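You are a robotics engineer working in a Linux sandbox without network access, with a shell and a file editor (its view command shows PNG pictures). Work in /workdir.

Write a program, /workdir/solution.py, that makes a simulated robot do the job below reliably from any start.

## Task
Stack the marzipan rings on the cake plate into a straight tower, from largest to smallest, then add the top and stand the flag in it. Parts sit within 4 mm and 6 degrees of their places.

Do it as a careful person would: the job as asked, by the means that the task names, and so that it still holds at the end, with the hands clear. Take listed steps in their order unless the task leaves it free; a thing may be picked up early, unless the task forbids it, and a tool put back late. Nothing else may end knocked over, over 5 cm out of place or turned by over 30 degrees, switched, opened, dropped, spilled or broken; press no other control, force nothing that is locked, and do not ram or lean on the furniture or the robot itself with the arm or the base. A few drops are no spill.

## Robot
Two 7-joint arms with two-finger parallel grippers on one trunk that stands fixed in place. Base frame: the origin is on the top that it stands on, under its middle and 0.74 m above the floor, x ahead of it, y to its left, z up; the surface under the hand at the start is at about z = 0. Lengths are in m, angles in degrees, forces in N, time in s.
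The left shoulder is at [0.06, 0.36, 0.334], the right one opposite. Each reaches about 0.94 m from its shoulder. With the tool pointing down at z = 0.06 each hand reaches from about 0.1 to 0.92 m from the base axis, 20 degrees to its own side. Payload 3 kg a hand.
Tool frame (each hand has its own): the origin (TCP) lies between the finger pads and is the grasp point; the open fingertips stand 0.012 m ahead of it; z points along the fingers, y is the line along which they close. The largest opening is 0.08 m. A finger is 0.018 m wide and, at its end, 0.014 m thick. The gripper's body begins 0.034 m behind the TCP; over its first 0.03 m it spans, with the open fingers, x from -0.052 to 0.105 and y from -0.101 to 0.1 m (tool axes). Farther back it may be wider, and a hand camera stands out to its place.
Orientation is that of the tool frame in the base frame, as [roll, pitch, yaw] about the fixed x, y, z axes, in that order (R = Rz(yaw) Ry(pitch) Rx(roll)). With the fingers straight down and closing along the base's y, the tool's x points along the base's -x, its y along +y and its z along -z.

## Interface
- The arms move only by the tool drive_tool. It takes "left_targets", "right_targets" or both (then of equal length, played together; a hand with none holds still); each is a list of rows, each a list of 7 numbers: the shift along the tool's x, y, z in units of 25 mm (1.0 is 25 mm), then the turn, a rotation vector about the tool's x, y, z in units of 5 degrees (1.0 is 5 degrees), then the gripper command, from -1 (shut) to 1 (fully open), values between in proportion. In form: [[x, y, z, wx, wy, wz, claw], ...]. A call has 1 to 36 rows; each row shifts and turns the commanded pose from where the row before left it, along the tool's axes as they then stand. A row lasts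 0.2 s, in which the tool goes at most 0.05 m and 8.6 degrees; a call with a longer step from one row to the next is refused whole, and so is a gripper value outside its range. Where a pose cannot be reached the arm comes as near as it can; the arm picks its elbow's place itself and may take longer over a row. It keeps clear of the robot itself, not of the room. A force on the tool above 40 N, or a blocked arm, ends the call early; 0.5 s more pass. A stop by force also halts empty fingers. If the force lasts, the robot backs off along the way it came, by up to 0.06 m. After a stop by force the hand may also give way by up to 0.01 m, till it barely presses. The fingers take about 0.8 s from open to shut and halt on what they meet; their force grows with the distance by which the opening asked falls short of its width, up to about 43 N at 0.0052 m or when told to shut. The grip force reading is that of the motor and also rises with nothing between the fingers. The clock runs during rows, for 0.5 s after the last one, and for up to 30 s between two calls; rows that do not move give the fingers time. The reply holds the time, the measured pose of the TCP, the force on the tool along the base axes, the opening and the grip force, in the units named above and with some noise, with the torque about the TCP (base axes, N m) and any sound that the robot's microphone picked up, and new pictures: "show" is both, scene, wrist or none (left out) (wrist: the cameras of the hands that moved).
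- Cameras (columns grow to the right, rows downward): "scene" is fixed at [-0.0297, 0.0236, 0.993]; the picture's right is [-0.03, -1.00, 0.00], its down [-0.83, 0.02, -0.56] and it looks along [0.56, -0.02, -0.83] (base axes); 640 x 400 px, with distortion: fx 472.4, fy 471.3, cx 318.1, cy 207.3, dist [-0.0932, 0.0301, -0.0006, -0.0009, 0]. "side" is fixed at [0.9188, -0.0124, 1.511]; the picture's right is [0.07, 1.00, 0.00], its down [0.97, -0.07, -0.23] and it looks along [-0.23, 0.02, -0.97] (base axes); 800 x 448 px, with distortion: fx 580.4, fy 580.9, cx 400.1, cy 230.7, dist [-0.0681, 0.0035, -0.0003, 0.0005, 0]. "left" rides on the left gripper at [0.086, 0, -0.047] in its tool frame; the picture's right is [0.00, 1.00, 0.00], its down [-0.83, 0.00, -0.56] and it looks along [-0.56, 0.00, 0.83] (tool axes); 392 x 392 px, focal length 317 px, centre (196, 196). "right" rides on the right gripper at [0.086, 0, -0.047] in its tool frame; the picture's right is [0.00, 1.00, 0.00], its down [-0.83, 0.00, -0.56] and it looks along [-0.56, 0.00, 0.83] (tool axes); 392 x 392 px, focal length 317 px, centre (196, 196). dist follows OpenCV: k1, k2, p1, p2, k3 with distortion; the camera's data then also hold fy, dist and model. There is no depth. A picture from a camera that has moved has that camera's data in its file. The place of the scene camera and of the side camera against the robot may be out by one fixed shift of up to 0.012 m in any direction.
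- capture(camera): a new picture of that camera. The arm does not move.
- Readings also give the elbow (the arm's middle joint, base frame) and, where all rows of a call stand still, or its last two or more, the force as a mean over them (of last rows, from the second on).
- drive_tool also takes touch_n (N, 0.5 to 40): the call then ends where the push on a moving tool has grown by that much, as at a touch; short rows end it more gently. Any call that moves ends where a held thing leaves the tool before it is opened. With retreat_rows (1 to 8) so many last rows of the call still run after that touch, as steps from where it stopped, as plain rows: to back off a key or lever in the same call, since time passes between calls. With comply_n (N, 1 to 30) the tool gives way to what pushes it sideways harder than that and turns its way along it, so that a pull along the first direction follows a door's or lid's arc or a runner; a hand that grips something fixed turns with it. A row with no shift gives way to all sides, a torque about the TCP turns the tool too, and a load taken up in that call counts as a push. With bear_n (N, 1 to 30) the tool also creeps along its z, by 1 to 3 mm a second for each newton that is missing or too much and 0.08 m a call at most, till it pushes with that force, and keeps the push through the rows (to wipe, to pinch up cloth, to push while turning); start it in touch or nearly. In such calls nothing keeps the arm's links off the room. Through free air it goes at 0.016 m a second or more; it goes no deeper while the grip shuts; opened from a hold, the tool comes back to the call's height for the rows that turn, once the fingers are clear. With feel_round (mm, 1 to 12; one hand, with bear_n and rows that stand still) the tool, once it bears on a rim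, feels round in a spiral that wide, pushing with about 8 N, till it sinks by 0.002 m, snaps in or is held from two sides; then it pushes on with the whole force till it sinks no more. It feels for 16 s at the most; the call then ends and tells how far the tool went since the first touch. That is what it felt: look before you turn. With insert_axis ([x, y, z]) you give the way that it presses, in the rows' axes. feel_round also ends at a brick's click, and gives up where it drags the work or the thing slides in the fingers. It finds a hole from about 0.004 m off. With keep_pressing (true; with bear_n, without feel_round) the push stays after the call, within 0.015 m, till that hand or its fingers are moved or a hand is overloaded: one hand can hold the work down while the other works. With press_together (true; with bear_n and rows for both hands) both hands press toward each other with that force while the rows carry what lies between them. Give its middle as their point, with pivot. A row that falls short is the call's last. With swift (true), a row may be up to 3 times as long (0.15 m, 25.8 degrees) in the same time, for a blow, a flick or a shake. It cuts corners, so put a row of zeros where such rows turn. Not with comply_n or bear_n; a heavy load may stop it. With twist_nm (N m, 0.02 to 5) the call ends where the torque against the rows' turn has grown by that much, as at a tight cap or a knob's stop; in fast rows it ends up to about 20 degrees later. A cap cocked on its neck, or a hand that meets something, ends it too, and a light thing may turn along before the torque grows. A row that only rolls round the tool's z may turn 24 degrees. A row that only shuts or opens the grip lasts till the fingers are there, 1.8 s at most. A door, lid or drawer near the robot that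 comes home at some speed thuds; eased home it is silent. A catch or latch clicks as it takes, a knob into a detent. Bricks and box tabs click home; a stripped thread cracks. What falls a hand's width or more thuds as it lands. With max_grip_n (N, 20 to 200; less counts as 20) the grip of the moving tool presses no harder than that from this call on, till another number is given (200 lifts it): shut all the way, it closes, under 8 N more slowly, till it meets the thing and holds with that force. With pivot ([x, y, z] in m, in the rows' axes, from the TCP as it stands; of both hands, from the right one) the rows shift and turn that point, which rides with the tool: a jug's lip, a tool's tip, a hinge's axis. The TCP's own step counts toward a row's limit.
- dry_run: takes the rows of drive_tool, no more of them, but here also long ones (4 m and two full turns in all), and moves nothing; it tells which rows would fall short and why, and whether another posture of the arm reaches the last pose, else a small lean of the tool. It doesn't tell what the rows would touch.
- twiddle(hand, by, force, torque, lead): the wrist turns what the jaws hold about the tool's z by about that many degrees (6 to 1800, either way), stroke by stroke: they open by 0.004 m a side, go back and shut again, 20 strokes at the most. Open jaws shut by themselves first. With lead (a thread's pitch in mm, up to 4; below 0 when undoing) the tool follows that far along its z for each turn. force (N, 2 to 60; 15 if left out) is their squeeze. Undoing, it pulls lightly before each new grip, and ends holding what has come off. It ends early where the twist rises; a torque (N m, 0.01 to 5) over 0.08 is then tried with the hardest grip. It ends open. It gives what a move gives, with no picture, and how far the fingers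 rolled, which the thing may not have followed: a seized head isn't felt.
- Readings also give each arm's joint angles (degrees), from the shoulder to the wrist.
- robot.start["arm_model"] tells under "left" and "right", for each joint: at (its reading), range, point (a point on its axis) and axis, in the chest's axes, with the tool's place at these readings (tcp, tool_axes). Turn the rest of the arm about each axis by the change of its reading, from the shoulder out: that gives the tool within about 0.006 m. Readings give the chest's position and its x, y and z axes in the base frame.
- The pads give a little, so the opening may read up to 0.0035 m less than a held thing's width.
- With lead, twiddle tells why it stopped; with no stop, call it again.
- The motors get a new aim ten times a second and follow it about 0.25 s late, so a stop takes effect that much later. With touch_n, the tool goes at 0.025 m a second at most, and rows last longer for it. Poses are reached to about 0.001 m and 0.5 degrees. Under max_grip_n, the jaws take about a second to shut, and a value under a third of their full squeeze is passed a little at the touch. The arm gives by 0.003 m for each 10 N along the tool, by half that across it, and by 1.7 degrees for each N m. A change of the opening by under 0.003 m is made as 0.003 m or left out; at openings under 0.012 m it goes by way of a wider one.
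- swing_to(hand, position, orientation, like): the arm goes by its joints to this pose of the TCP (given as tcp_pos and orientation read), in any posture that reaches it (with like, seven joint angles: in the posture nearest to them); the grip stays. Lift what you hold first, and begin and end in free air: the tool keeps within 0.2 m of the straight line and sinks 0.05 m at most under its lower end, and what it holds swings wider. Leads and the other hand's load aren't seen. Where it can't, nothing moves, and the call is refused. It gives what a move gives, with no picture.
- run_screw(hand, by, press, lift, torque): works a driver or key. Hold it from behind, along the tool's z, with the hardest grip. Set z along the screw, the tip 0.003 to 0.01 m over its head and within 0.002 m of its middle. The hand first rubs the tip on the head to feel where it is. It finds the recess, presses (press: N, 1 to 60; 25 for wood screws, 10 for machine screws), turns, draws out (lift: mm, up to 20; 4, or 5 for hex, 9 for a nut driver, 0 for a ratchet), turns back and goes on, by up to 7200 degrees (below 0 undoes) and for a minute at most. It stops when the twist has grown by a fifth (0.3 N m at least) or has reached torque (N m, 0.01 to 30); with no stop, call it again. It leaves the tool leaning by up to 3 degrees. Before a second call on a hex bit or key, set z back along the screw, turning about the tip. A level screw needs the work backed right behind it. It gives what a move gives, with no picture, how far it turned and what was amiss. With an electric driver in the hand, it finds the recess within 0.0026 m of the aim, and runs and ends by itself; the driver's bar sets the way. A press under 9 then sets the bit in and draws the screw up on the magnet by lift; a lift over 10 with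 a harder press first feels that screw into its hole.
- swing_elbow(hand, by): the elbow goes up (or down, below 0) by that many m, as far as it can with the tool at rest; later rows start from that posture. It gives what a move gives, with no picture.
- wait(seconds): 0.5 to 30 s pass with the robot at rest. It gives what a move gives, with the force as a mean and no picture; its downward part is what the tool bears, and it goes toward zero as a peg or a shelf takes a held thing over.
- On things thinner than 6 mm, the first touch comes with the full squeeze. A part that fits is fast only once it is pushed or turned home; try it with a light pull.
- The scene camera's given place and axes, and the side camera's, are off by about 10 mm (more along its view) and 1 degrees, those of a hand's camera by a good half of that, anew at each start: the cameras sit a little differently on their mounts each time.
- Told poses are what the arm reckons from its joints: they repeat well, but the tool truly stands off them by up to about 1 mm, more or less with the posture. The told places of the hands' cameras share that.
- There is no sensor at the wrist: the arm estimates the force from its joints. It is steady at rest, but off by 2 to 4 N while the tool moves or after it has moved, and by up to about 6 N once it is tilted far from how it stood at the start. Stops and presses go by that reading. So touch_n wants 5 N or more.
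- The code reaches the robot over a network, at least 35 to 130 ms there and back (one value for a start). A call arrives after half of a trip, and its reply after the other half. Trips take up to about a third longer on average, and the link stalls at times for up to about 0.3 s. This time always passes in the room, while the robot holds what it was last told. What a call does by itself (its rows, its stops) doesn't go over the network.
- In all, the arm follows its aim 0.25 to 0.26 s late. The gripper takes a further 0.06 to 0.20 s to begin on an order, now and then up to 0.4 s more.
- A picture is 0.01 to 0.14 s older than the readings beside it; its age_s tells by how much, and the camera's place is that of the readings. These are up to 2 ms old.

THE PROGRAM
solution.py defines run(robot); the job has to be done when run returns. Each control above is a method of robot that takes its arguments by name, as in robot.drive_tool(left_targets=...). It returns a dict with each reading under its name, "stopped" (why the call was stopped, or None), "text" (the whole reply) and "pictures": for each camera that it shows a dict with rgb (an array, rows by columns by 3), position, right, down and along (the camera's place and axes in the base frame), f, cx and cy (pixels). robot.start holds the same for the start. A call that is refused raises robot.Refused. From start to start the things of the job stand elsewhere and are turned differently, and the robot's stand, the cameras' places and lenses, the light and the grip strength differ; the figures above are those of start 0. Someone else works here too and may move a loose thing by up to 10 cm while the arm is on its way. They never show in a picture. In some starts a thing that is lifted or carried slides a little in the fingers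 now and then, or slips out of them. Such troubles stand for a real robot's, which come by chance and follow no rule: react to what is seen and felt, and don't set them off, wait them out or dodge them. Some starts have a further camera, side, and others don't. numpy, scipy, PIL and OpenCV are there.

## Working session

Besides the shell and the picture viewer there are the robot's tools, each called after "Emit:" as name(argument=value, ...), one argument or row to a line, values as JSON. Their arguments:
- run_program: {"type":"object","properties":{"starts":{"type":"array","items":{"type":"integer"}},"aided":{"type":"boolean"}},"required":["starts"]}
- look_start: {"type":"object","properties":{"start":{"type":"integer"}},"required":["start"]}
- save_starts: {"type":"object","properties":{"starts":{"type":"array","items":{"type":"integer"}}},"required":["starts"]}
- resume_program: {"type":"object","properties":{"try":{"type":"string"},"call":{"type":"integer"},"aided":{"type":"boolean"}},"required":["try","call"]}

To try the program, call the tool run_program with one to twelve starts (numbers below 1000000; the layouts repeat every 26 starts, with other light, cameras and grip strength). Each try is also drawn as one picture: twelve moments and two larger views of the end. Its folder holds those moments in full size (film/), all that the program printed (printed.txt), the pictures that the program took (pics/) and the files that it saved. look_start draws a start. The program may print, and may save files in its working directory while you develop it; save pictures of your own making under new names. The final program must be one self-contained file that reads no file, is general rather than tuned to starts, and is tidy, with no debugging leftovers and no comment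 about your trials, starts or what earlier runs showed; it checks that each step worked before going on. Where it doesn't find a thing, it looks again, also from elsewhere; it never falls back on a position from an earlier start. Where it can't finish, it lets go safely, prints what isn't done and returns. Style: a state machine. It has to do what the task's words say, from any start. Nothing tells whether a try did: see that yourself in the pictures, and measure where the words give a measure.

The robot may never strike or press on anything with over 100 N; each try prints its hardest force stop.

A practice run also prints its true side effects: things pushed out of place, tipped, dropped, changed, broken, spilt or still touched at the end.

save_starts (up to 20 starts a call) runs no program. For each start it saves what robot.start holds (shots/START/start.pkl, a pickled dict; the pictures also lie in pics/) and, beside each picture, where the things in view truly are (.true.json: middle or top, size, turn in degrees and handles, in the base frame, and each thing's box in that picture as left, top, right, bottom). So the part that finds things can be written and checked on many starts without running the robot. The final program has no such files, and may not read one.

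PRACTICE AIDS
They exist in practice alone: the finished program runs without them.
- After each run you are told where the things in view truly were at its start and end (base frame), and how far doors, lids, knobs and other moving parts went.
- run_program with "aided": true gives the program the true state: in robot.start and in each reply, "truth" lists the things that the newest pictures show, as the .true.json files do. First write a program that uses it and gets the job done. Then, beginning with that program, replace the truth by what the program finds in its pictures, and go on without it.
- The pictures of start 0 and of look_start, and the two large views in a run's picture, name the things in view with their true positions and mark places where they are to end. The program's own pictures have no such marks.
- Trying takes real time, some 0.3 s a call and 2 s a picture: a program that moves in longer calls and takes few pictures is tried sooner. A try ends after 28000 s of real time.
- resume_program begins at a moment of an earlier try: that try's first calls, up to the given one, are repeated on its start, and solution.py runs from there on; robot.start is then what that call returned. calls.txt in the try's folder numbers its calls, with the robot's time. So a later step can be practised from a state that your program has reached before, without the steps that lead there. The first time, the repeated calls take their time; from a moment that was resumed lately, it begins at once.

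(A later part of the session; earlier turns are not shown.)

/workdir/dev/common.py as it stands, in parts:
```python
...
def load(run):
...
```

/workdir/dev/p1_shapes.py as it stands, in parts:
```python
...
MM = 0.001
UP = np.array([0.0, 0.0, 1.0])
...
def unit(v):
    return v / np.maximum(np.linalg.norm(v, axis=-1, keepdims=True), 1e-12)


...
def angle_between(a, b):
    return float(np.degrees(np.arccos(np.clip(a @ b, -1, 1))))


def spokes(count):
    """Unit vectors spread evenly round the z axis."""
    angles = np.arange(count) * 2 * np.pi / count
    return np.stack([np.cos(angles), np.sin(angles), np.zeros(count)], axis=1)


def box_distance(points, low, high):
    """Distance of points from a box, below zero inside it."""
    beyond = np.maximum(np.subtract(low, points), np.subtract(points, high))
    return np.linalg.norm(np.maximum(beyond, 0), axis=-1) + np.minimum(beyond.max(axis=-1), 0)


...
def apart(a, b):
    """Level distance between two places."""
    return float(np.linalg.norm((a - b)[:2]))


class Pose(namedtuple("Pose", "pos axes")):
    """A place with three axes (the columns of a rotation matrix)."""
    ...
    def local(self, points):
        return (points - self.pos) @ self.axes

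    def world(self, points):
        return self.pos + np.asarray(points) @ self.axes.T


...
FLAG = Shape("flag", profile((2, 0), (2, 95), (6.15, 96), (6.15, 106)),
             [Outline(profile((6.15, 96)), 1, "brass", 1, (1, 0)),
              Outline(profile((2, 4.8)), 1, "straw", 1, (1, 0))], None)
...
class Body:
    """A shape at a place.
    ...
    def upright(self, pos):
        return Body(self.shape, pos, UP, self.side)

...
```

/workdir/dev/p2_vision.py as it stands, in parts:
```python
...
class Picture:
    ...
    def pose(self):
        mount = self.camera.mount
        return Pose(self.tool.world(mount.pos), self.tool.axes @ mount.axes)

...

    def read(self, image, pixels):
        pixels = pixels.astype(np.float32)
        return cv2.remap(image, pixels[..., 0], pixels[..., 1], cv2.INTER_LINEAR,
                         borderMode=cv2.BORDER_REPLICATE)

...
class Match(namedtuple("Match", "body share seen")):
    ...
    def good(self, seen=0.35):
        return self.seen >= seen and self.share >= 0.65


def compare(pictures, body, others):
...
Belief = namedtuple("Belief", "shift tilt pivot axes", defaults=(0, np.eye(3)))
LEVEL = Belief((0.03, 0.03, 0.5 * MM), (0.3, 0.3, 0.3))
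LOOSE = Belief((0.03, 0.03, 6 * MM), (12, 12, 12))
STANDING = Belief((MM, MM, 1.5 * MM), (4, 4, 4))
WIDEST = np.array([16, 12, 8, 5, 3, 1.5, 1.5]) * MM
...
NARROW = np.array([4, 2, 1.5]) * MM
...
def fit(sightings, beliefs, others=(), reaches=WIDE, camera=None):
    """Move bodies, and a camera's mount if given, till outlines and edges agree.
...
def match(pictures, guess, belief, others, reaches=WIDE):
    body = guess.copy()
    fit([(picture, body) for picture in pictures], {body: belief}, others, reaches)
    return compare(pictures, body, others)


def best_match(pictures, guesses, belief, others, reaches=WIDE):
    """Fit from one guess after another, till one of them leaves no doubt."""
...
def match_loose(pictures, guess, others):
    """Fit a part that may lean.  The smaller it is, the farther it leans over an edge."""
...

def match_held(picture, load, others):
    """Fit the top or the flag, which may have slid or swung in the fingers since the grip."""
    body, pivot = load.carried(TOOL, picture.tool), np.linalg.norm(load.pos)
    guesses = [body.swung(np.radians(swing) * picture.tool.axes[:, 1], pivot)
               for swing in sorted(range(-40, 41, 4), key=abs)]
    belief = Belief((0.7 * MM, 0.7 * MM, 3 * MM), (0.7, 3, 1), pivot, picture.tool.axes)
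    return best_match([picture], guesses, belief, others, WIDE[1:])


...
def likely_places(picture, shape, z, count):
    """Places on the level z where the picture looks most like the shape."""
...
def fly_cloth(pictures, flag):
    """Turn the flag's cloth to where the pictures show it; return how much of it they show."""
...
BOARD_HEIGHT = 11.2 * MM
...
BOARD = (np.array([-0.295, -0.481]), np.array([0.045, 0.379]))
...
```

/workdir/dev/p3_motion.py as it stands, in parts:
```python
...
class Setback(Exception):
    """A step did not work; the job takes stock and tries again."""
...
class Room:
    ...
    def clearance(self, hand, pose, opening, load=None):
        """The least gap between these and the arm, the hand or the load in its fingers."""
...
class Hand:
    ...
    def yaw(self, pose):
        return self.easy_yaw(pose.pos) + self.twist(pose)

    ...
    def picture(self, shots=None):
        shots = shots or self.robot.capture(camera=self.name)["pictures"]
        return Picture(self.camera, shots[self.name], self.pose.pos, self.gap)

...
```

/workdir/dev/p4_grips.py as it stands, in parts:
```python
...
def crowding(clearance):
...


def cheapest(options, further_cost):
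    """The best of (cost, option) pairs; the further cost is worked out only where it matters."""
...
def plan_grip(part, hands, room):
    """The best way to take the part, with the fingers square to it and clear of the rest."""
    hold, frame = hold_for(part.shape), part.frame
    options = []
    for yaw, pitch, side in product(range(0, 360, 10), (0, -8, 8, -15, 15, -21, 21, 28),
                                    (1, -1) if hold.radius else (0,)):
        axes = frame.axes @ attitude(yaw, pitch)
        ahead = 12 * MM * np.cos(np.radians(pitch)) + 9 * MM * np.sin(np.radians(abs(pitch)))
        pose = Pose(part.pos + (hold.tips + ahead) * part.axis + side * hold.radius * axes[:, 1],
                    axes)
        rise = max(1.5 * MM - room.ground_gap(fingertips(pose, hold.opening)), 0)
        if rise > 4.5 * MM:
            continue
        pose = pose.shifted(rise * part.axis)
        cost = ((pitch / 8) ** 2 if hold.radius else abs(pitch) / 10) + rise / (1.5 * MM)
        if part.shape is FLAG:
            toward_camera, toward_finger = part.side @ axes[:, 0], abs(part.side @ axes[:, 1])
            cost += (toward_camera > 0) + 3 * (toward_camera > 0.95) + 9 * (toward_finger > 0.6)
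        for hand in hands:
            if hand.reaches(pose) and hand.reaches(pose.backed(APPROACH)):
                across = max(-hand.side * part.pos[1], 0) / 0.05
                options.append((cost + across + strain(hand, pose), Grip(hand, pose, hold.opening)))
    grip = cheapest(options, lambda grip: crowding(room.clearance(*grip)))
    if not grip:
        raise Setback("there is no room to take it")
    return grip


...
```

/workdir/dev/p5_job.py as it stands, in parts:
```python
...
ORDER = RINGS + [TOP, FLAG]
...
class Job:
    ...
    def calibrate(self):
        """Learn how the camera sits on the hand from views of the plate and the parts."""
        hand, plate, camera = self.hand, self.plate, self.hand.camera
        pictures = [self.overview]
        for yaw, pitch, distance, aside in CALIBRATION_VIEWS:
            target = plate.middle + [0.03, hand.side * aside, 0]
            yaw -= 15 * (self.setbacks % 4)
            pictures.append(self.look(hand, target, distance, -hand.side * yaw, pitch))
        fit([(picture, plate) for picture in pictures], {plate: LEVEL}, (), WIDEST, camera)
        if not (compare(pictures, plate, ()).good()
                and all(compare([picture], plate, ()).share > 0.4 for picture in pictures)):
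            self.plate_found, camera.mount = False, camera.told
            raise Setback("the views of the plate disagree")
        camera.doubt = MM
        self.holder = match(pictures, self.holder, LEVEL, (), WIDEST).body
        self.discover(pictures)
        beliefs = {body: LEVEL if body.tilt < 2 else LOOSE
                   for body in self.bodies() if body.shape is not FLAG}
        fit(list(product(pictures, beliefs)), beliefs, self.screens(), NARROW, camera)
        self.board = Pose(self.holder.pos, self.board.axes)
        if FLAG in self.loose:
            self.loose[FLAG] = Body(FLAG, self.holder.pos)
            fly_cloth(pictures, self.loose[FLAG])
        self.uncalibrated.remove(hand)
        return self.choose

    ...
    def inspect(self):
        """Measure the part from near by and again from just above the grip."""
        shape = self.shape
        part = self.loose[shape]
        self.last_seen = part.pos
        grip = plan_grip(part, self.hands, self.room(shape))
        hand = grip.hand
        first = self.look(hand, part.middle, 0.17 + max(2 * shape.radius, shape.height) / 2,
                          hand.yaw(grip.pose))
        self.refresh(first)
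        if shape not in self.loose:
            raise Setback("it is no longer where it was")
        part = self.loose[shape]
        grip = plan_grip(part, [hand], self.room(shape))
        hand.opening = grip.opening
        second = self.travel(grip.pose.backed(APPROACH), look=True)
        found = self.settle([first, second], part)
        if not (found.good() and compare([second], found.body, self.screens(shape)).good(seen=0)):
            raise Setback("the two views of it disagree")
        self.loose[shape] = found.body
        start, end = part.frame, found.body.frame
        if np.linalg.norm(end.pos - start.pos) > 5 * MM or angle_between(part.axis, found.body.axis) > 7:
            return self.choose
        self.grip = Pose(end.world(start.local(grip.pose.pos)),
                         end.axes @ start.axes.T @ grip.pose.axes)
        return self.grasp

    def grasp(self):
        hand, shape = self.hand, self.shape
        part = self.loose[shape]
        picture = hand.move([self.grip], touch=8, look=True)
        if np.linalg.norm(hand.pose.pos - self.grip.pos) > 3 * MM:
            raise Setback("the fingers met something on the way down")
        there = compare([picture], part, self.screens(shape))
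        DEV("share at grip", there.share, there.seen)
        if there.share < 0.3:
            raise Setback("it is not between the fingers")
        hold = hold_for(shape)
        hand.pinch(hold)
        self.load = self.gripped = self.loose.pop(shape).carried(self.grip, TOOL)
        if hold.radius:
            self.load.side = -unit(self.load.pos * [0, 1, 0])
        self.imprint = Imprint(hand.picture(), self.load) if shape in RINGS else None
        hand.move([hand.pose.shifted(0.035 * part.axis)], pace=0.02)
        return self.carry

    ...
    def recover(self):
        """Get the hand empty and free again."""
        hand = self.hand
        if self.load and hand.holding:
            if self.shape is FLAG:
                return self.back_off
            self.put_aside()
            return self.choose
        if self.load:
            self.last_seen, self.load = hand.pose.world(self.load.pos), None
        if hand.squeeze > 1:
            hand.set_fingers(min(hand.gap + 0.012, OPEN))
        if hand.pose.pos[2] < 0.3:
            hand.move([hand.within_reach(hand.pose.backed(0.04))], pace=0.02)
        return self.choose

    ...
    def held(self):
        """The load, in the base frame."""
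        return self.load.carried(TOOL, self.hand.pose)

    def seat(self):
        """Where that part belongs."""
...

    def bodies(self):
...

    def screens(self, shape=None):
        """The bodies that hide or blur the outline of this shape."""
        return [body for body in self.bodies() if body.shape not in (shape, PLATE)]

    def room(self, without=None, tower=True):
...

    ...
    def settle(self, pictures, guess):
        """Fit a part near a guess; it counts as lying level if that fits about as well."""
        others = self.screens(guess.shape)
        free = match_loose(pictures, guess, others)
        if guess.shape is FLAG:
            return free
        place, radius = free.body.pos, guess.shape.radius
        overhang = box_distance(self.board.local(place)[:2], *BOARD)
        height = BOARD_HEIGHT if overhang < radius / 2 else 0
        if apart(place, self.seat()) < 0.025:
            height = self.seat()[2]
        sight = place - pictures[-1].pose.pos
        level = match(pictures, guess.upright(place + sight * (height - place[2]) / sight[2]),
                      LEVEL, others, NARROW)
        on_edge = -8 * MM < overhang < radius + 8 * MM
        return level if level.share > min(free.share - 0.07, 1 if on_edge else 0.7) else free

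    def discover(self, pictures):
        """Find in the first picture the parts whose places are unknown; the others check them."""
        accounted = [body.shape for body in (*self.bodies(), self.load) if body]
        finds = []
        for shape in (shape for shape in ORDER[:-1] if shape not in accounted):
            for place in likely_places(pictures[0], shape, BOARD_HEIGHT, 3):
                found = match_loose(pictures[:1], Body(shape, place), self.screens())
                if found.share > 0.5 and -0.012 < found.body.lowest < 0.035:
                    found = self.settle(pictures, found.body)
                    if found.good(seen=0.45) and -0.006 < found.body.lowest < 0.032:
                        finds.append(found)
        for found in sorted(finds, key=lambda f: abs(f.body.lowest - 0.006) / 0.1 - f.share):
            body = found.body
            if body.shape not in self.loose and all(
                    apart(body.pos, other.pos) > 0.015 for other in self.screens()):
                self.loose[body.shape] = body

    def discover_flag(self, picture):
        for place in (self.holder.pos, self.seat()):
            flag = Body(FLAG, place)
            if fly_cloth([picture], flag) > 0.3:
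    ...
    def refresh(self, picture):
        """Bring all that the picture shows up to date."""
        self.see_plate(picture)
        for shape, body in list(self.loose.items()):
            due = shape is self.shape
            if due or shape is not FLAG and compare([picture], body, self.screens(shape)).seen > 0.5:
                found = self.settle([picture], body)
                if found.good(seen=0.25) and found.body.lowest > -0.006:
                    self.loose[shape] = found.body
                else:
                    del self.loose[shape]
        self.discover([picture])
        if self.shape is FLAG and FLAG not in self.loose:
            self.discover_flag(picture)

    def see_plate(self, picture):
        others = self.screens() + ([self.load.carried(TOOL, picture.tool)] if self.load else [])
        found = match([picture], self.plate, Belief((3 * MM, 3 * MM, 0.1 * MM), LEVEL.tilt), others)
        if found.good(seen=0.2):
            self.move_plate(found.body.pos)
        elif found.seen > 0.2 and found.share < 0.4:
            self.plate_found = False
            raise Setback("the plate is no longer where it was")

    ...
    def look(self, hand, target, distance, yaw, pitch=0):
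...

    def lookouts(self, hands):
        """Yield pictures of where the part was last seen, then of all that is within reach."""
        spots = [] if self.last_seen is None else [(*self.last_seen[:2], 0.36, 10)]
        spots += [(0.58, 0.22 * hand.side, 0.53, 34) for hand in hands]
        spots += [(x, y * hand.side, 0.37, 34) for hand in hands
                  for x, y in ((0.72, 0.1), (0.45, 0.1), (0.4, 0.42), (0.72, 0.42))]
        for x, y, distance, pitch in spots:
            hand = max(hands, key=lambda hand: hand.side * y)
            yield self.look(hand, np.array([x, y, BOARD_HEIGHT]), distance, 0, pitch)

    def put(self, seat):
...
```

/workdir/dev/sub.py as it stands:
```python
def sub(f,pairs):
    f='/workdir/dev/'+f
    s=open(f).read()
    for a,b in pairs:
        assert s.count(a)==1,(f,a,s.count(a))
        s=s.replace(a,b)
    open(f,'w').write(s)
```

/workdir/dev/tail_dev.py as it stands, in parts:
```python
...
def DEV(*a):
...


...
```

View /workdir/v/a.png

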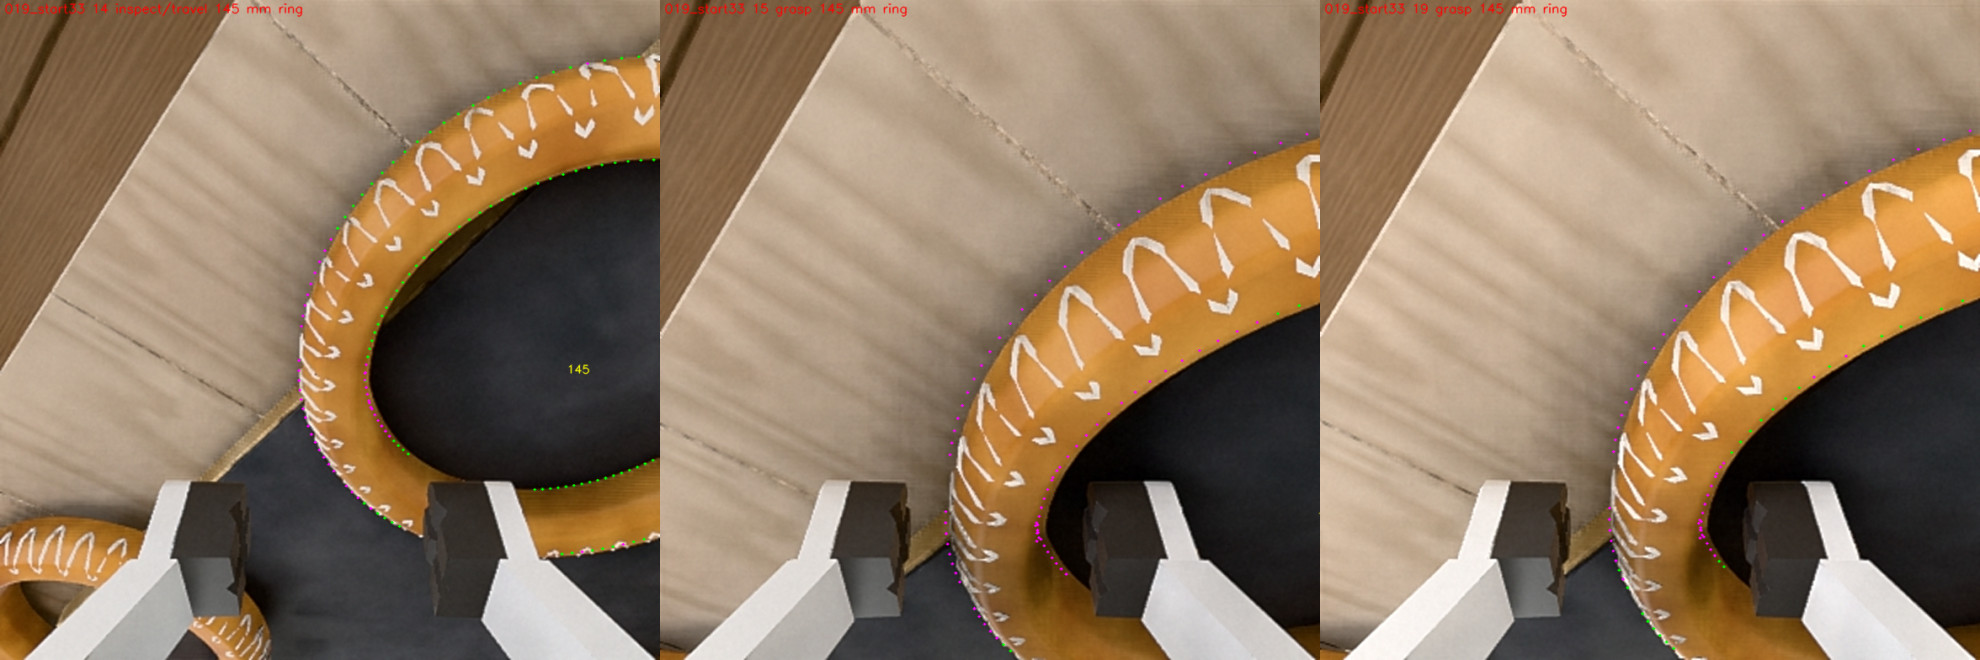

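```bash
cd /workdir/dev; python3 - <<'E'
from sub import sub
sub('p2_vision.py',[('''    def read(self, image, pixels):''','''    def overlooks(self, body):
        """Whether the body is seen steeply enough to be measured."""
        return angle_between(unit(self.pose.pos - body.middle), UP) < 50

    def lines_up(self, one, other):
        """Whether two bodies lie on about the same line of sight."""
        eye = self.pose.pos
        return np.linalg.norm(np.cross(unit(one.middle - eye), other.middle - eye)) < 0.02

    def read(self, image, pixels):'''),
('''STANDING = ''','''NEARBY = Belief((3 * MM, 3 * MM, MM), (1, 1, 1))
STANDING = '''),
('''def match_held(''','''def match_holder(pictures, guess):
    guesses = [guess.upright(guess.pos + out * radius)
               for radius in (0.011, 0.022) for out in spokes(round(radius / 0.0018))]
    return best_match(pictures, [guess, *guesses], LEVEL, ())


def match_held('''),
])
sub('p4_grips.py',[('''    """The best way to take the part, with the fingers square to it and clear of the rest."""''',
'''    """The best way, if any, to take the part with the fingers square to it and clear of the rest."""'''),
('''    grip = cheapest(options, lambda grip: crowding(room.clearance(*grip)))
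    if not grip:
        raise Setback("there is no room to take it")
    return grip
''','''    return cheapest(options, lambda grip: crowding(room.clearance(*grip)))
''')])
sub('p5_job.py',[
('''        self.holder = match(pictures, self.holder, LEVEL, (), WIDEST).body
        self.discover(pictures)
        beliefs = {body: LEVEL if body.tilt < 2 else LOOSE
                   for body in self.bodies() if body.shape is not FLAG}
        fit(list(product(pictures, beliefs)), beliefs, self.screens(), NARROW, camera)
        self.board = Pose(self.holder.pos, self.board.axes)
        if FLAG in self.loose:
            self.loose[FLAG] = Body(FLAG, self.holder.pos)
            fly_cloth(pictures, self.loose[FLAG])
''','''        self.see_holder(pictures)
        self.discover(pictures)
        sightings = [(picture, body) for picture, body in product(pictures, self.bodies())
                     if body.shape is not FLAG and picture.overlooks(body)
                     and match([picture], body, NEARBY, self.screens(body.shape), NARROW).good()]
        fit(sightings, {body: LEVEL if body.tilt < 2 else LOOSE for _, body in sightings},
            self.screens(), NARROW, camera)
        self.loose[FLAG] = Body(FLAG, self.holder.pos)
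        fly_cloth(pictures, self.loose[FLAG])
'''),
('''        hand = grip.hand
        first = self.look(hand, part.middle, 0.17 + max(2 * shape.radius, shape.height) / 2,
                          hand.yaw(grip.pose))
''','''        hand = grip.hand if grip else self.hand_for(part.pos)
        first = self.look(hand, part.middle, 0.17 + max(2 * shape.radius, shape.height) / 2,
                          hand.yaw(grip.pose) if grip else 0)
'''),
('''        grip = plan_grip(part, [hand], self.room(shape))
''','''        grip = plan_grip(part, [hand], self.room(shape))
        if not grip:
            raise Setback("there is no room to take it")
'''),
('''        there = compare([picture], part, self.screens(shape))
        DEV("share at grip", there.share, there.seen)
        if there.share < 0.3:
''','''        there = match([picture], part, NEARBY, self.screens(shape), NARROW)
        DEV("share at grip", round(there.share, 2), round(there.seen, 2), np.round((there.body.pos - part.pos) @ hand.pose.axes / MM, 1))
        if there.share < 0.4 or apart(there.body.pos, part.pos) > 4 * MM:
'''),
('''    def screens(self, shape=None):''','''    def hand_for(self, place):
        return self.hands[int(place[1] < 0)]

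    def overhang(self, body):
        """How far a body's middle lies beyond the board's edge; below zero over the board."""
        return box_distance(self.board.local(body.pos)[:2], *BOARD)

    def rests(self, body, picture):
        """Whether a part seen at this height can rest there.  One of the wrong size cannot."""
        slack = 0.025 * np.linalg.norm(picture.pose.pos - body.pos)
        if body.lowest < -slack or self.overhang(body) < -4 * MM and body.pos[2] < BOARD_HEIGHT - slack:
            return False
        return body.lowest < BOARD_HEIGHT + slack or body.shape is self.shape and any(
            apart(body.pos, other.pos) < body.shape.radius + other.shape.radius
            and body.lowest < other.pos[2] + other.shape.height + slack
            for other in self.bodies() if other.shape is not body.shape)

    def screens(self, shape=None):'''),
('''        overhang = box_distance(self.board.local(place)[:2], *BOARD)
''','''        overhang = self.overhang(free.body)
'''),
('''        finds = []
        for shape in (shape for shape in ORDER[:-1] if shape not in accounted):
            for place in likely_places(pictures[0], shape, BOARD_HEIGHT, 3):
                found = match_loose(pictures[:1], Body(shape, place), self.screens())
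                if found.share > 0.5 and -0.012 < found.body.lowest < 0.035:
                    found = self.settle(pictures, found.body)
                    if found.good(seen=0.45) and -0.006 < found.body.lowest < 0.032:
                        finds.append(found)
        for found in sorted(finds, key=lambda f: abs(f.body.lowest - 0.006) / 0.1 - f.share):
            body = found.body
            if body.shape not in self.loose and all(
                    apart(body.pos, other.pos) > 0.015 for other in self.screens()):
                self.loose[body.shape] = body

    def discover_flag(self, picture):
        for place in (self.holder.pos, self.seat()):
''','''        picture, finds = pictures[0], []
        for shape in (shape for shape in ORDER[:-1] if shape not in accounted):
            places = likely_places(picture, shape, BOARD_HEIGHT, 3)
            for place in places + [self.seat()] * (shape is self.shape and self.tries[shape] > 1):
                found = match_loose([picture], Body(shape, place), self.screens())
                if found.share > 0.5 and picture.overlooks(found.body):
                    found = self.settle([p for p in pictures if p.overlooks(found.body)], found.body)
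                    if found.good(seen=0.45) and self.rests(found.body, picture):
                        finds.append(found)
        for found in sorted(finds, key=lambda found: -found.share):
            body = found.body
            if body.shape not in self.loose and not any(
                    picture.lines_up(body, other) for other in self.loose.values()
                    if other.shape is not FLAG):
                self.loose[body.shape] = body

    def discover_flag(self, picture):
        self.see_holder([picture])
        for place in (self.holder.pos, self.seat()):
'''),
('''            due = shape is self.shape
            if due or shape is not FLAG and compare([picture], body, self.screens(shape)).seen > 0.5:
                found = self.settle([picture], body)
                if found.good(seen=0.25) and found.body.lowest > -0.006:
''','''            seen = compare([picture], body, self.screens(shape))
            doubted = seen.seen > 0.5 and seen.share < 0.8 and picture.overlooks(body)
            if shape is self.shape or doubted and shape is not FLAG:
                found = self.settle([picture], body)
                if found.good(seen=0.25) and self.rests(found.body, picture):
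'''),
('''    def see_plate(self, picture):
''','''    def see_holder(self, pictures):
        found = match_holder(pictures, self.holder)
        if found.good():
            self.holder, self.board = found.body, Pose(found.body.pos, self.board.axes)

    def see_plate(self, picture):
        if not picture.overlooks(self.plate):
            return
'''),
('''Belief((3 * MM, 3 * MM, 0.1 * MM), LEVEL.tilt), others)''','''Belief((3 * MM, 3 * MM, 0.1 * MM), LEVEL.tilt), others)'''),
('''        spots = [] if self.last_seen is None else [(*self.last_seen[:2], 0.36, 10)]
        spots += [(0.58, 0.22 * hand.side, 0.53, 34) for hand in hands]
        spots += [(x, y * hand.side, 0.37, 34) for hand in hands
                  for x, y in ((0.72, 0.1), (0.45, 0.1), (0.4, 0.42), (0.72, 0.42))]
        for x, y, distance, pitch in spots:
            hand = max(hands, key=lambda hand: hand.side * y)
            yield self.look(hand, np.array([x, y, BOARD_HEIGHT]), distance, 0, pitch)
''','''        spots = [] if self.last_seen is None else [(self.last_seen, 0.33, 10)]
        spots += [((0.58, 0.22 * hand.side, 0), 0.54, 34) for hand in hands]
        spots += [((x, y * hand.side, 0), 0.38, 34) for hand in hands
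                  for x, y in ((0.72, 0.1), (0.45, 0.1), (0.4, 0.42), (0.72, 0.42))]
        for place, distance, pitch in spots:
            yield self.look(self.hand_for(place), np.array(place), distance, 0, pitch)
'''),
('''            self.loose[shape] = found.body
        return self.choose

    def recover''','''            self.loose[shape] = found.body
        else:
            self.last_seen = self.seat()
        return self.choose

    def recover'''),
('''            self.last_seen, self.load = hand.pose.world(self.load.pos), None
''','''            self.last_seen, self.load = self.held.pos * [1, 1, 0], None
'''),
])
E
grep -n "last_seen" p5_job.py; cat /tmp/b.py | head -60
```

```text
26:        self.grip = self.gripped = self.load = self.imprint = self.last_seen = None
106:        self.last_seen = part.pos
182:            self.last_seen = None
187:            self.last_seen = self.seat()
199:            self.last_seen, self.load = self.held.pos * [1, 1, 0], None
433:        spots = [] if self.last_seen is None else [(self.last_seen, 0.33, 10)]
exec(open('/workdir/dev/common.py').read())
import io,contextlib
for run in sys.argv[1:]:
    s=int(run.split('start')[1]); st,cams,P=load_pics(run); TT=start_truth(s); T=tbodies(TT)
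    J=new_job(st); t0=time.process_time()
    for hand in J.hands:
        hand.camera=cams[hand.name]; P5=[p for p in P if p.hand==hand.name][:5]
        if len(P5)<5: continue
        J.hand=hand; it=iter(P5[1:]); J.look=lambda *a,**k: next(it)
        if not J.plate_found: J.spot_plate(P5[0])
        if not J.board: J.spot_board(P5[0])
        if not J.board or not J.plate_found: print(run,'no board/plate',J.plate_found); break
        J.overview=P5[0]
        try: J.calibrate()
        except Setback as e: print(run,hand.name,e)
    bad=[]
    for sh in ORDER[:-1]:
        b=J.loose.get(sh); t=T.get(sh)
        if t is None: bad.append(f'{sh.name}:notruth'); continue
        c=t.pos+UP*sh.height/2
        if b is None: bad.append(f'{sh.name}: MISSING {c[:2]} t{t.ttilt}')
        elif np.linalg.norm(b.middle-c)>.004 or abs(b.tilt-t.ttilt)>4: bad.append(f'{sh.name}: {np.round((b.middle-c)*1000)} {b.tilt:.0f}/{t.ttilt}')
    print(run,f'{time.process_time()-t0:.1f}s','tilted',[(sh.name[:3],t.ttilt) for sh,t in T.items() if t.ttilt>4],bad)
```

```bash
cd /workdir/dev; ls -la; wc -l p*.py; cat build.sh; cat p1_shapes.py
```

```text
total 144
drwxr-xr-x 2 agent agent  4096 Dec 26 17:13 .
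drwxr-xr-x 8 agent agent  4096 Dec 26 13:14 ..
-rwxr-xr-x 1 agent agent   203 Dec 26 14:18 build.sh
-rw-r--r-- 1 agent agent  5289 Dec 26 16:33 common.py
-rw-r--r-- 1 agent agent  6350 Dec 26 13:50 explore_005.py
-rw-r--r-- 1 agent agent  2572 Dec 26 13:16 explore_lib.py
-rw-r--r-- 1 agent agent 11309 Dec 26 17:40 p1_shapes.py
-rw-r--r-- 1 agent agent 19888 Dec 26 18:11 p2_vision.py
-rw-r--r-- 1 agent agent 10927 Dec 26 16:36 p3_motion.py
-rw-r--r-- 1 agent agent  5150 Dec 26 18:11 p4_grips.py
-rw-r--r-- 1 agent agent 22777 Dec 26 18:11 p5_job.py
-rw-r--r-- 1 agent agent  2345 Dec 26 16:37 plantest.py
-rw-r--r-- 1 agent agent  6369 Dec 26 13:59 profilefit.py
-rw-r--r-- 1 agent agent  1656 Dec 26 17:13 resume.py
-rw-r--r-- 1 agent agent  4635 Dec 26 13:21 shapefit.py
-rw-r--r-- 1 agent agent   793 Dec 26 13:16 sheet.py
-rw-r--r-- 1 agent agent   181 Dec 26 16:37 sub.py
-rw-r--r-- 1 agent agent  3017 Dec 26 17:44 tail_dev.py
  273 p1_shapes.py
  420 p2_vision.py
  240 p3_motion.py
  117 p4_grips.py
  489 p5_job.py
   34 plantest.py
  110 profilefit.py
 1683 total
#!/bin/bash
cd /workdir
cat dev/p[0-9]_*.py > solution.py
[ "$1" = dev ] && cat dev/tail_dev.py >> solution.py
python3 -c "import ast;ast.parse(open('/workdir/solution.py').read())" && wc -l solution.py
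"""Stack the marzipan rings on the cake plate, add the top and stand the flag in it.

Every part is round about an axis, so each is found by fitting its outline to the
pictures of the hand cameras.  The same fit calibrates those cameras, tells how a part
lies in the fingers and checks it once it is set down.  Lengths are in metres and
angles in degrees; a part's place is the middle of its underside.
"""
from collections import Counter, namedtuple
from itertools import product

import cv2
import numpy as np
from scipy.ndimage import map_coordinates
from scipy.optimize import least_squares
from scipy.spatial.transform import Rotation

MM = 0.001
UP = np.array([0.0, 0.0, 1.0])


# ------------------------------------------------------------------ geometry

def unit(v):
    return v / np.maximum(np.linalg.norm(v, axis=-1, keepdims=True), 1e-12)


def turn(axis, degrees):
    return Rotation.from_euler(axis, degrees, degrees=True).as_matrix()


def rotation(vector):
    return Rotation.from_rotvec(vector).as_matrix()


def lean_vector(axis):
    """Rotation vector of the shortest turn from straight up to the axis."""
    hinge = np.array([-axis[1], axis[0], 0.0])
    return unit(hinge) * np.arctan2(np.linalg.norm(hinge), axis[2])


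def angle_between(a, b):
    return float(np.degrees(np.arccos(np.clip(a @ b, -1, 1))))


def spokes(count):
    """Unit vectors spread evenly round the z axis."""
    angles = np.arange(count) * 2 * np.pi / count
    return np.stack([np.cos(angles), np.sin(angles), np.zeros(count)], axis=1)


def box_distance(points, low, high):
    """Distance of points from a box, below zero inside it."""
    beyond = np.maximum(np.subtract(low, points), np.subtract(points, high))
    return np.linalg.norm(np.maximum(beyond, 0), axis=-1) + np.minimum(beyond.max(axis=-1), 0)


def box_corners(low, high):
    return np.array(list(product(*zip(low, high))))


def apart(a, b):
    """Level distance between two places."""
    return float(np.linalg.norm((a - b)[:2]))


class Pose(namedtuple("Pose", "pos axes")):
    """A place with three axes (the columns of a rotation matrix)."""

    def shifted(self, offset):
        return Pose(self.pos + offset, self.axes)

    def backed(self, distance):
        return self.shifted(-distance * self.axes[:, 2])

    def local(self, points):
        return (points - self.pos) @ self.axes

    def world(self, points):
        return self.pos + np.asarray(points) @ self.axes.T


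TOOL = Pose(np.zeros(3), np.eye(3))


# -------------------------------------------------------------------- shapes

# An outline is where the line of sight grazes a profile of (radius, height) corners,
# from outside (side 1) or inside (side -1).  The channel falls across it in the
# direction of `fall`.  With `facing`, it only counts where a surface with that normal
# faces the camera.  A `stark` one also shows against marzipan behind it.
Outline = namedtuple("Outline", "profile side channel fall facing stark",
                     defaults=(1, None, False))
# A probe tells a shape roughly from above: the channel is high on one circle at this
# height and low on the others.
Probe = namedtuple("Probe", "channel height high lows")


def profile(*corners):
    return np.array(corners, dtype=float) * MM


class Shape:
    def __init__(self, name, outer, outlines, probe, inner=None):
        self.name, self.outlines, self.probe = name, outlines, probe
        self.radius, self.height = outer.max(axis=0)
        self.levels = np.linspace(0, self.height, int(self.height / (4 * MM)) + 2)
        self.outer = np.interp(self.levels, outer[:, 1], outer[:, 0])
        self.inner = (np.zeros_like(self.levels) if inner is None
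                      else np.interp(self.levels, inner[:, 1], inner[:, 0]))
        self.surface = np.concatenate([
            spokes(int(radius / MM) + 4) * radius + UP * z
            for radii in (self.outer, self.inner) for radius, z in zip(radii, self.levels)
            if radius > 0])


WALL = 18 * MM
RING_OUTSIDE = profile((6.3, 0), (8.9, 1.1), (8.8, 11.6), (6.5, 15.7), (2, 17))
RING_INSIDE = profile((-5, 0), (-7.6, 1.1), (-8.4, 5.8), (-8.1, 11.6), (-5.9, 15.7), (-2, 17))


def ring_shape(diameter):
    middle = (diameter - WALL) / 2
    outer, inner = RING_OUTSIDE + [middle, 0], RING_INSIDE + [middle, 0]
    return Shape(f"{diameter / MM:.0f} mm ring", outer,
                 [Outline(outer, 1, "crust"), Outline(inner, -1, "crust", -1, (-1, 0)),
                  Outline(inner, -1, "crust", -1, (1, 0), True)],
                 Probe("crust", 8 * MM, middle, (middle + 17 * MM, max(middle - 15 * MM, 0))),
                 inner)


RINGS = [ring_shape(diameter * MM) for diameter in range(145, 50, -10)]

TOP_BODY = profile((19.4, 0), (20.9, 2), (20.8, 16), (16.9, 22), (11, 25.3), (4.5, 27.5))
TOP = Shape("top", TOP_BODY,
            [Outline(TOP_BODY[:3], 1, "warmth", 1, (0.8, 0.6)),
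             Outline(TOP_BODY[3:4], 1, "warmth", -1, (0.8, 0.6), True),
             Outline(TOP_BODY[3:5], 1, "colour", 1, (-0.75, -0.66), True),
             Outline(TOP_BODY[5:], 1, "warmth", 1, (-1, 0), True)],
            Probe("warmth", 13 * MM, 14 * MM, (30 * MM,)))

PLATE_FLOOR = 11 * MM
PLATE = Shape("plate", profile((88, 0), (92, 14), (92, 18)),
              [Outline(profile((85.4, 17.5)), 1, "white")],
              Probe("red", 16 * MM, 80 * MM, (92 * MM,)),
              profile((1, 0), (1, 10), (79, 12), (86, 18)))

HOLDER_BODY = profile((13.8, 0), (13.8, 15))
HOLDER = Shape("flag holder", HOLDER_BODY, [Outline(HOLDER_BODY, 1, "red")],
               Probe("green", 12 * MM, 8 * MM, (22 * MM,)))

POLE_RADIUS = 2 * MM
FLAG = Shape("flag", profile((2, 0), (2, 95), (6.15, 96), (6.15, 106)),
             [Outline(profile((6.15, 96)), 1, "brass", 1, (1, 0)),
              Outline(profile((2, 4.8)), 1, "straw", 1, (1, 0))], None)
CLOTH = np.array([(out, z) for out in range(6, 47, 4) for z in range(57, 90, 4)]) * MM


class Body:
    """A shape at a place.

    `side` points to the flag's cloth, or to where a ring has been gripped: that leaves
    its opposite side a little out of round.
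    """

    def __init__(self, shape, pos, axis=UP, side=(0, 0, 0)):
        self.shape, self.side = shape, np.array(side, dtype=float)
        self.pos, self.axis = np.array(pos, dtype=float), unit(np.array(axis, dtype=float))

    def copy(self):
        return Body(self.shape, self.pos, self.axis, self.side)

    def upright(self, pos):
        return Body(self.shape, pos, UP, self.side)

    @property
    def frame(self):
        return Pose(self.pos, rotation(lean_vector(self.axis)))

    @property
    def middle(self):
        return self.pos + self.axis * self.shape.height / 2

    @property
    def tilt(self):
        return angle_between(self.axis, UP)

    def carried(self, start, end):
        """The body after the motion that takes one pose to another."""
        spin = end.axes @ start.axes.T
        return Body(self.shape, end.world(start.local(self.pos)), spin @ self.axis,
                    spin @ self.side)

    def swung(self, vector, height):
        """The body turned by a rotation vector about the point at this height on its axis."""
        pivot = self.pos + height * self.axis
        return self.carried(Pose(pivot, np.eye(3)), Pose(pivot, rotation(vector)))

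    @property
    def lowest(self):
        return self.pos[2] - self.shape.radius * np.sin(np.radians(self.tilt))

    def cloth_points(self, direction):
        out = unit(direction - (direction @ self.axis) * self.axis)
        return self.pos + CLOTH[:, :1] * out + CLOTH[:, 1:] * self.axis

    def points(self):
        points = self.frame.world(self.shape.surface)
        if self.shape is FLAG:
            return np.concatenate([points, self.cloth_points(self.side)])
        return points

    def covers(self, eye, points, margin):
        """Which lines of sight through the points meet the body, before or behind them."""
        frame, shape = self.frame, self.shape
        eye, rays = frame.local(eye), (points - eye) @ frame.axes
        rise = np.where(np.abs(rays[:, 2:]) > 1e-9, rays[:, 2:], 1e-9)
        reach = (shape.levels - eye[2]) / rise
        radii = np.hypot(eye[0] + reach * rays[:, :1], eye[1] + reach * rays[:, 1:2])
        hits = (((radii < shape.outer + margin) & (reach > 0)).any(axis=1)
                & (radii > shape.inner - margin).any(axis=1))
        if shape is FLAG:
            cloth = frame.local(self.cloth_points(self.side)) - eye
            misses = np.linalg.norm(np.cross(unit(rays)[:, None], cloth), axis=-1)
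            hits |= misses.min(axis=1) < margin + 3 * MM
        return hits

    def struck(self, eye, rays):
        """Where rays from above first meet the body, and which of them do."""
        frame, shape = self.frame, self.shape
        start, steps = frame.local(eye), rays @ frame.axes
        levels = np.arange(shape.height, 0, -0.2 * MM)
        reach = (levels - start[2]) / np.minimum(steps[:, 2:], -1e-3)
        radii = np.hypot(start[0] + reach * steps[:, :1], start[1] + reach * steps[:, 1:2])
        inside = ((radii < np.interp(levels, shape.levels, shape.outer))
                  & (radii > np.interp(levels, shape.levels, shape.inner)))
        first = reach[np.arange(len(rays)), inside.argmax(axis=1)]
        return eye + first[:, None] * rays, inside.any(axis=1)

    def outlines(self, eye):
        """Yield each outline seen from the eye with its points and their normals."""
        frame = self.frame
        local_eye = frame.local(eye)
        for outline in self.shape.outlines:
            corners = outline.profile
            out = spokes(int(np.clip(corners[:, 0].max() / MM * 2.5, 28, 140)))
            sight = np.arctan2(corners[:, 0] - (out @ local_eye)[:, None],
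                               local_eye[2] - corners[:, 1])
            grazed = np.argmax(outline.side * sight, axis=1)
            sight = sight[np.arange(len(out)), grazed, None]
            points = out * corners[grazed, :1] + UP * corners[grazed, 1:]
            normals = outline.fall * (out * np.cos(sight) + UP * np.sin(sight))
            keep = (out @ (self.side @ frame.axes) > -0.3) | (self.shape is FLAG)
            if outline.facing:
                surface = out * outline.facing[0] + UP * outline.facing[1]
                keep &= (unit(local_eye - points) * surface).sum(axis=1) > 0
            if outline.side < 0:
                keep &= ~self.covers(eye, frame.world(points + 0.8 * MM * normals), 0)
            yield outline, frame.world(points[keep]), normals[keep] @ frame.axes.T
        if self.shape is FLAG:
            across = unit(np.cross(self.axis, self.pos - eye))
            for normal in (across, -across):
                heights = np.arange(7, 88 if normal @ self.side < 0.1 else 50, 4) * MM
                yield (Outline(None, 1, "straw"),
                       self.pos + heights[:, None] * self.axis + POLE_RADIUS * normal,
                       np.tile(normal, (len(heights), 1)))


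def finger_boxes(gap):
    """Tip and root of the finger on the tool's +y side, as boxes in the tool frame."""
    return (([-9 * MM, gap / 2, -0.06], [9 * MM, gap / 2 + 14 * MM, 12 * MM]),
            ([-11 * MM, gap / 2 + 4 * MM, -0.06], [11 * MM, gap / 2 + 28 * MM, -12 * MM]))
```

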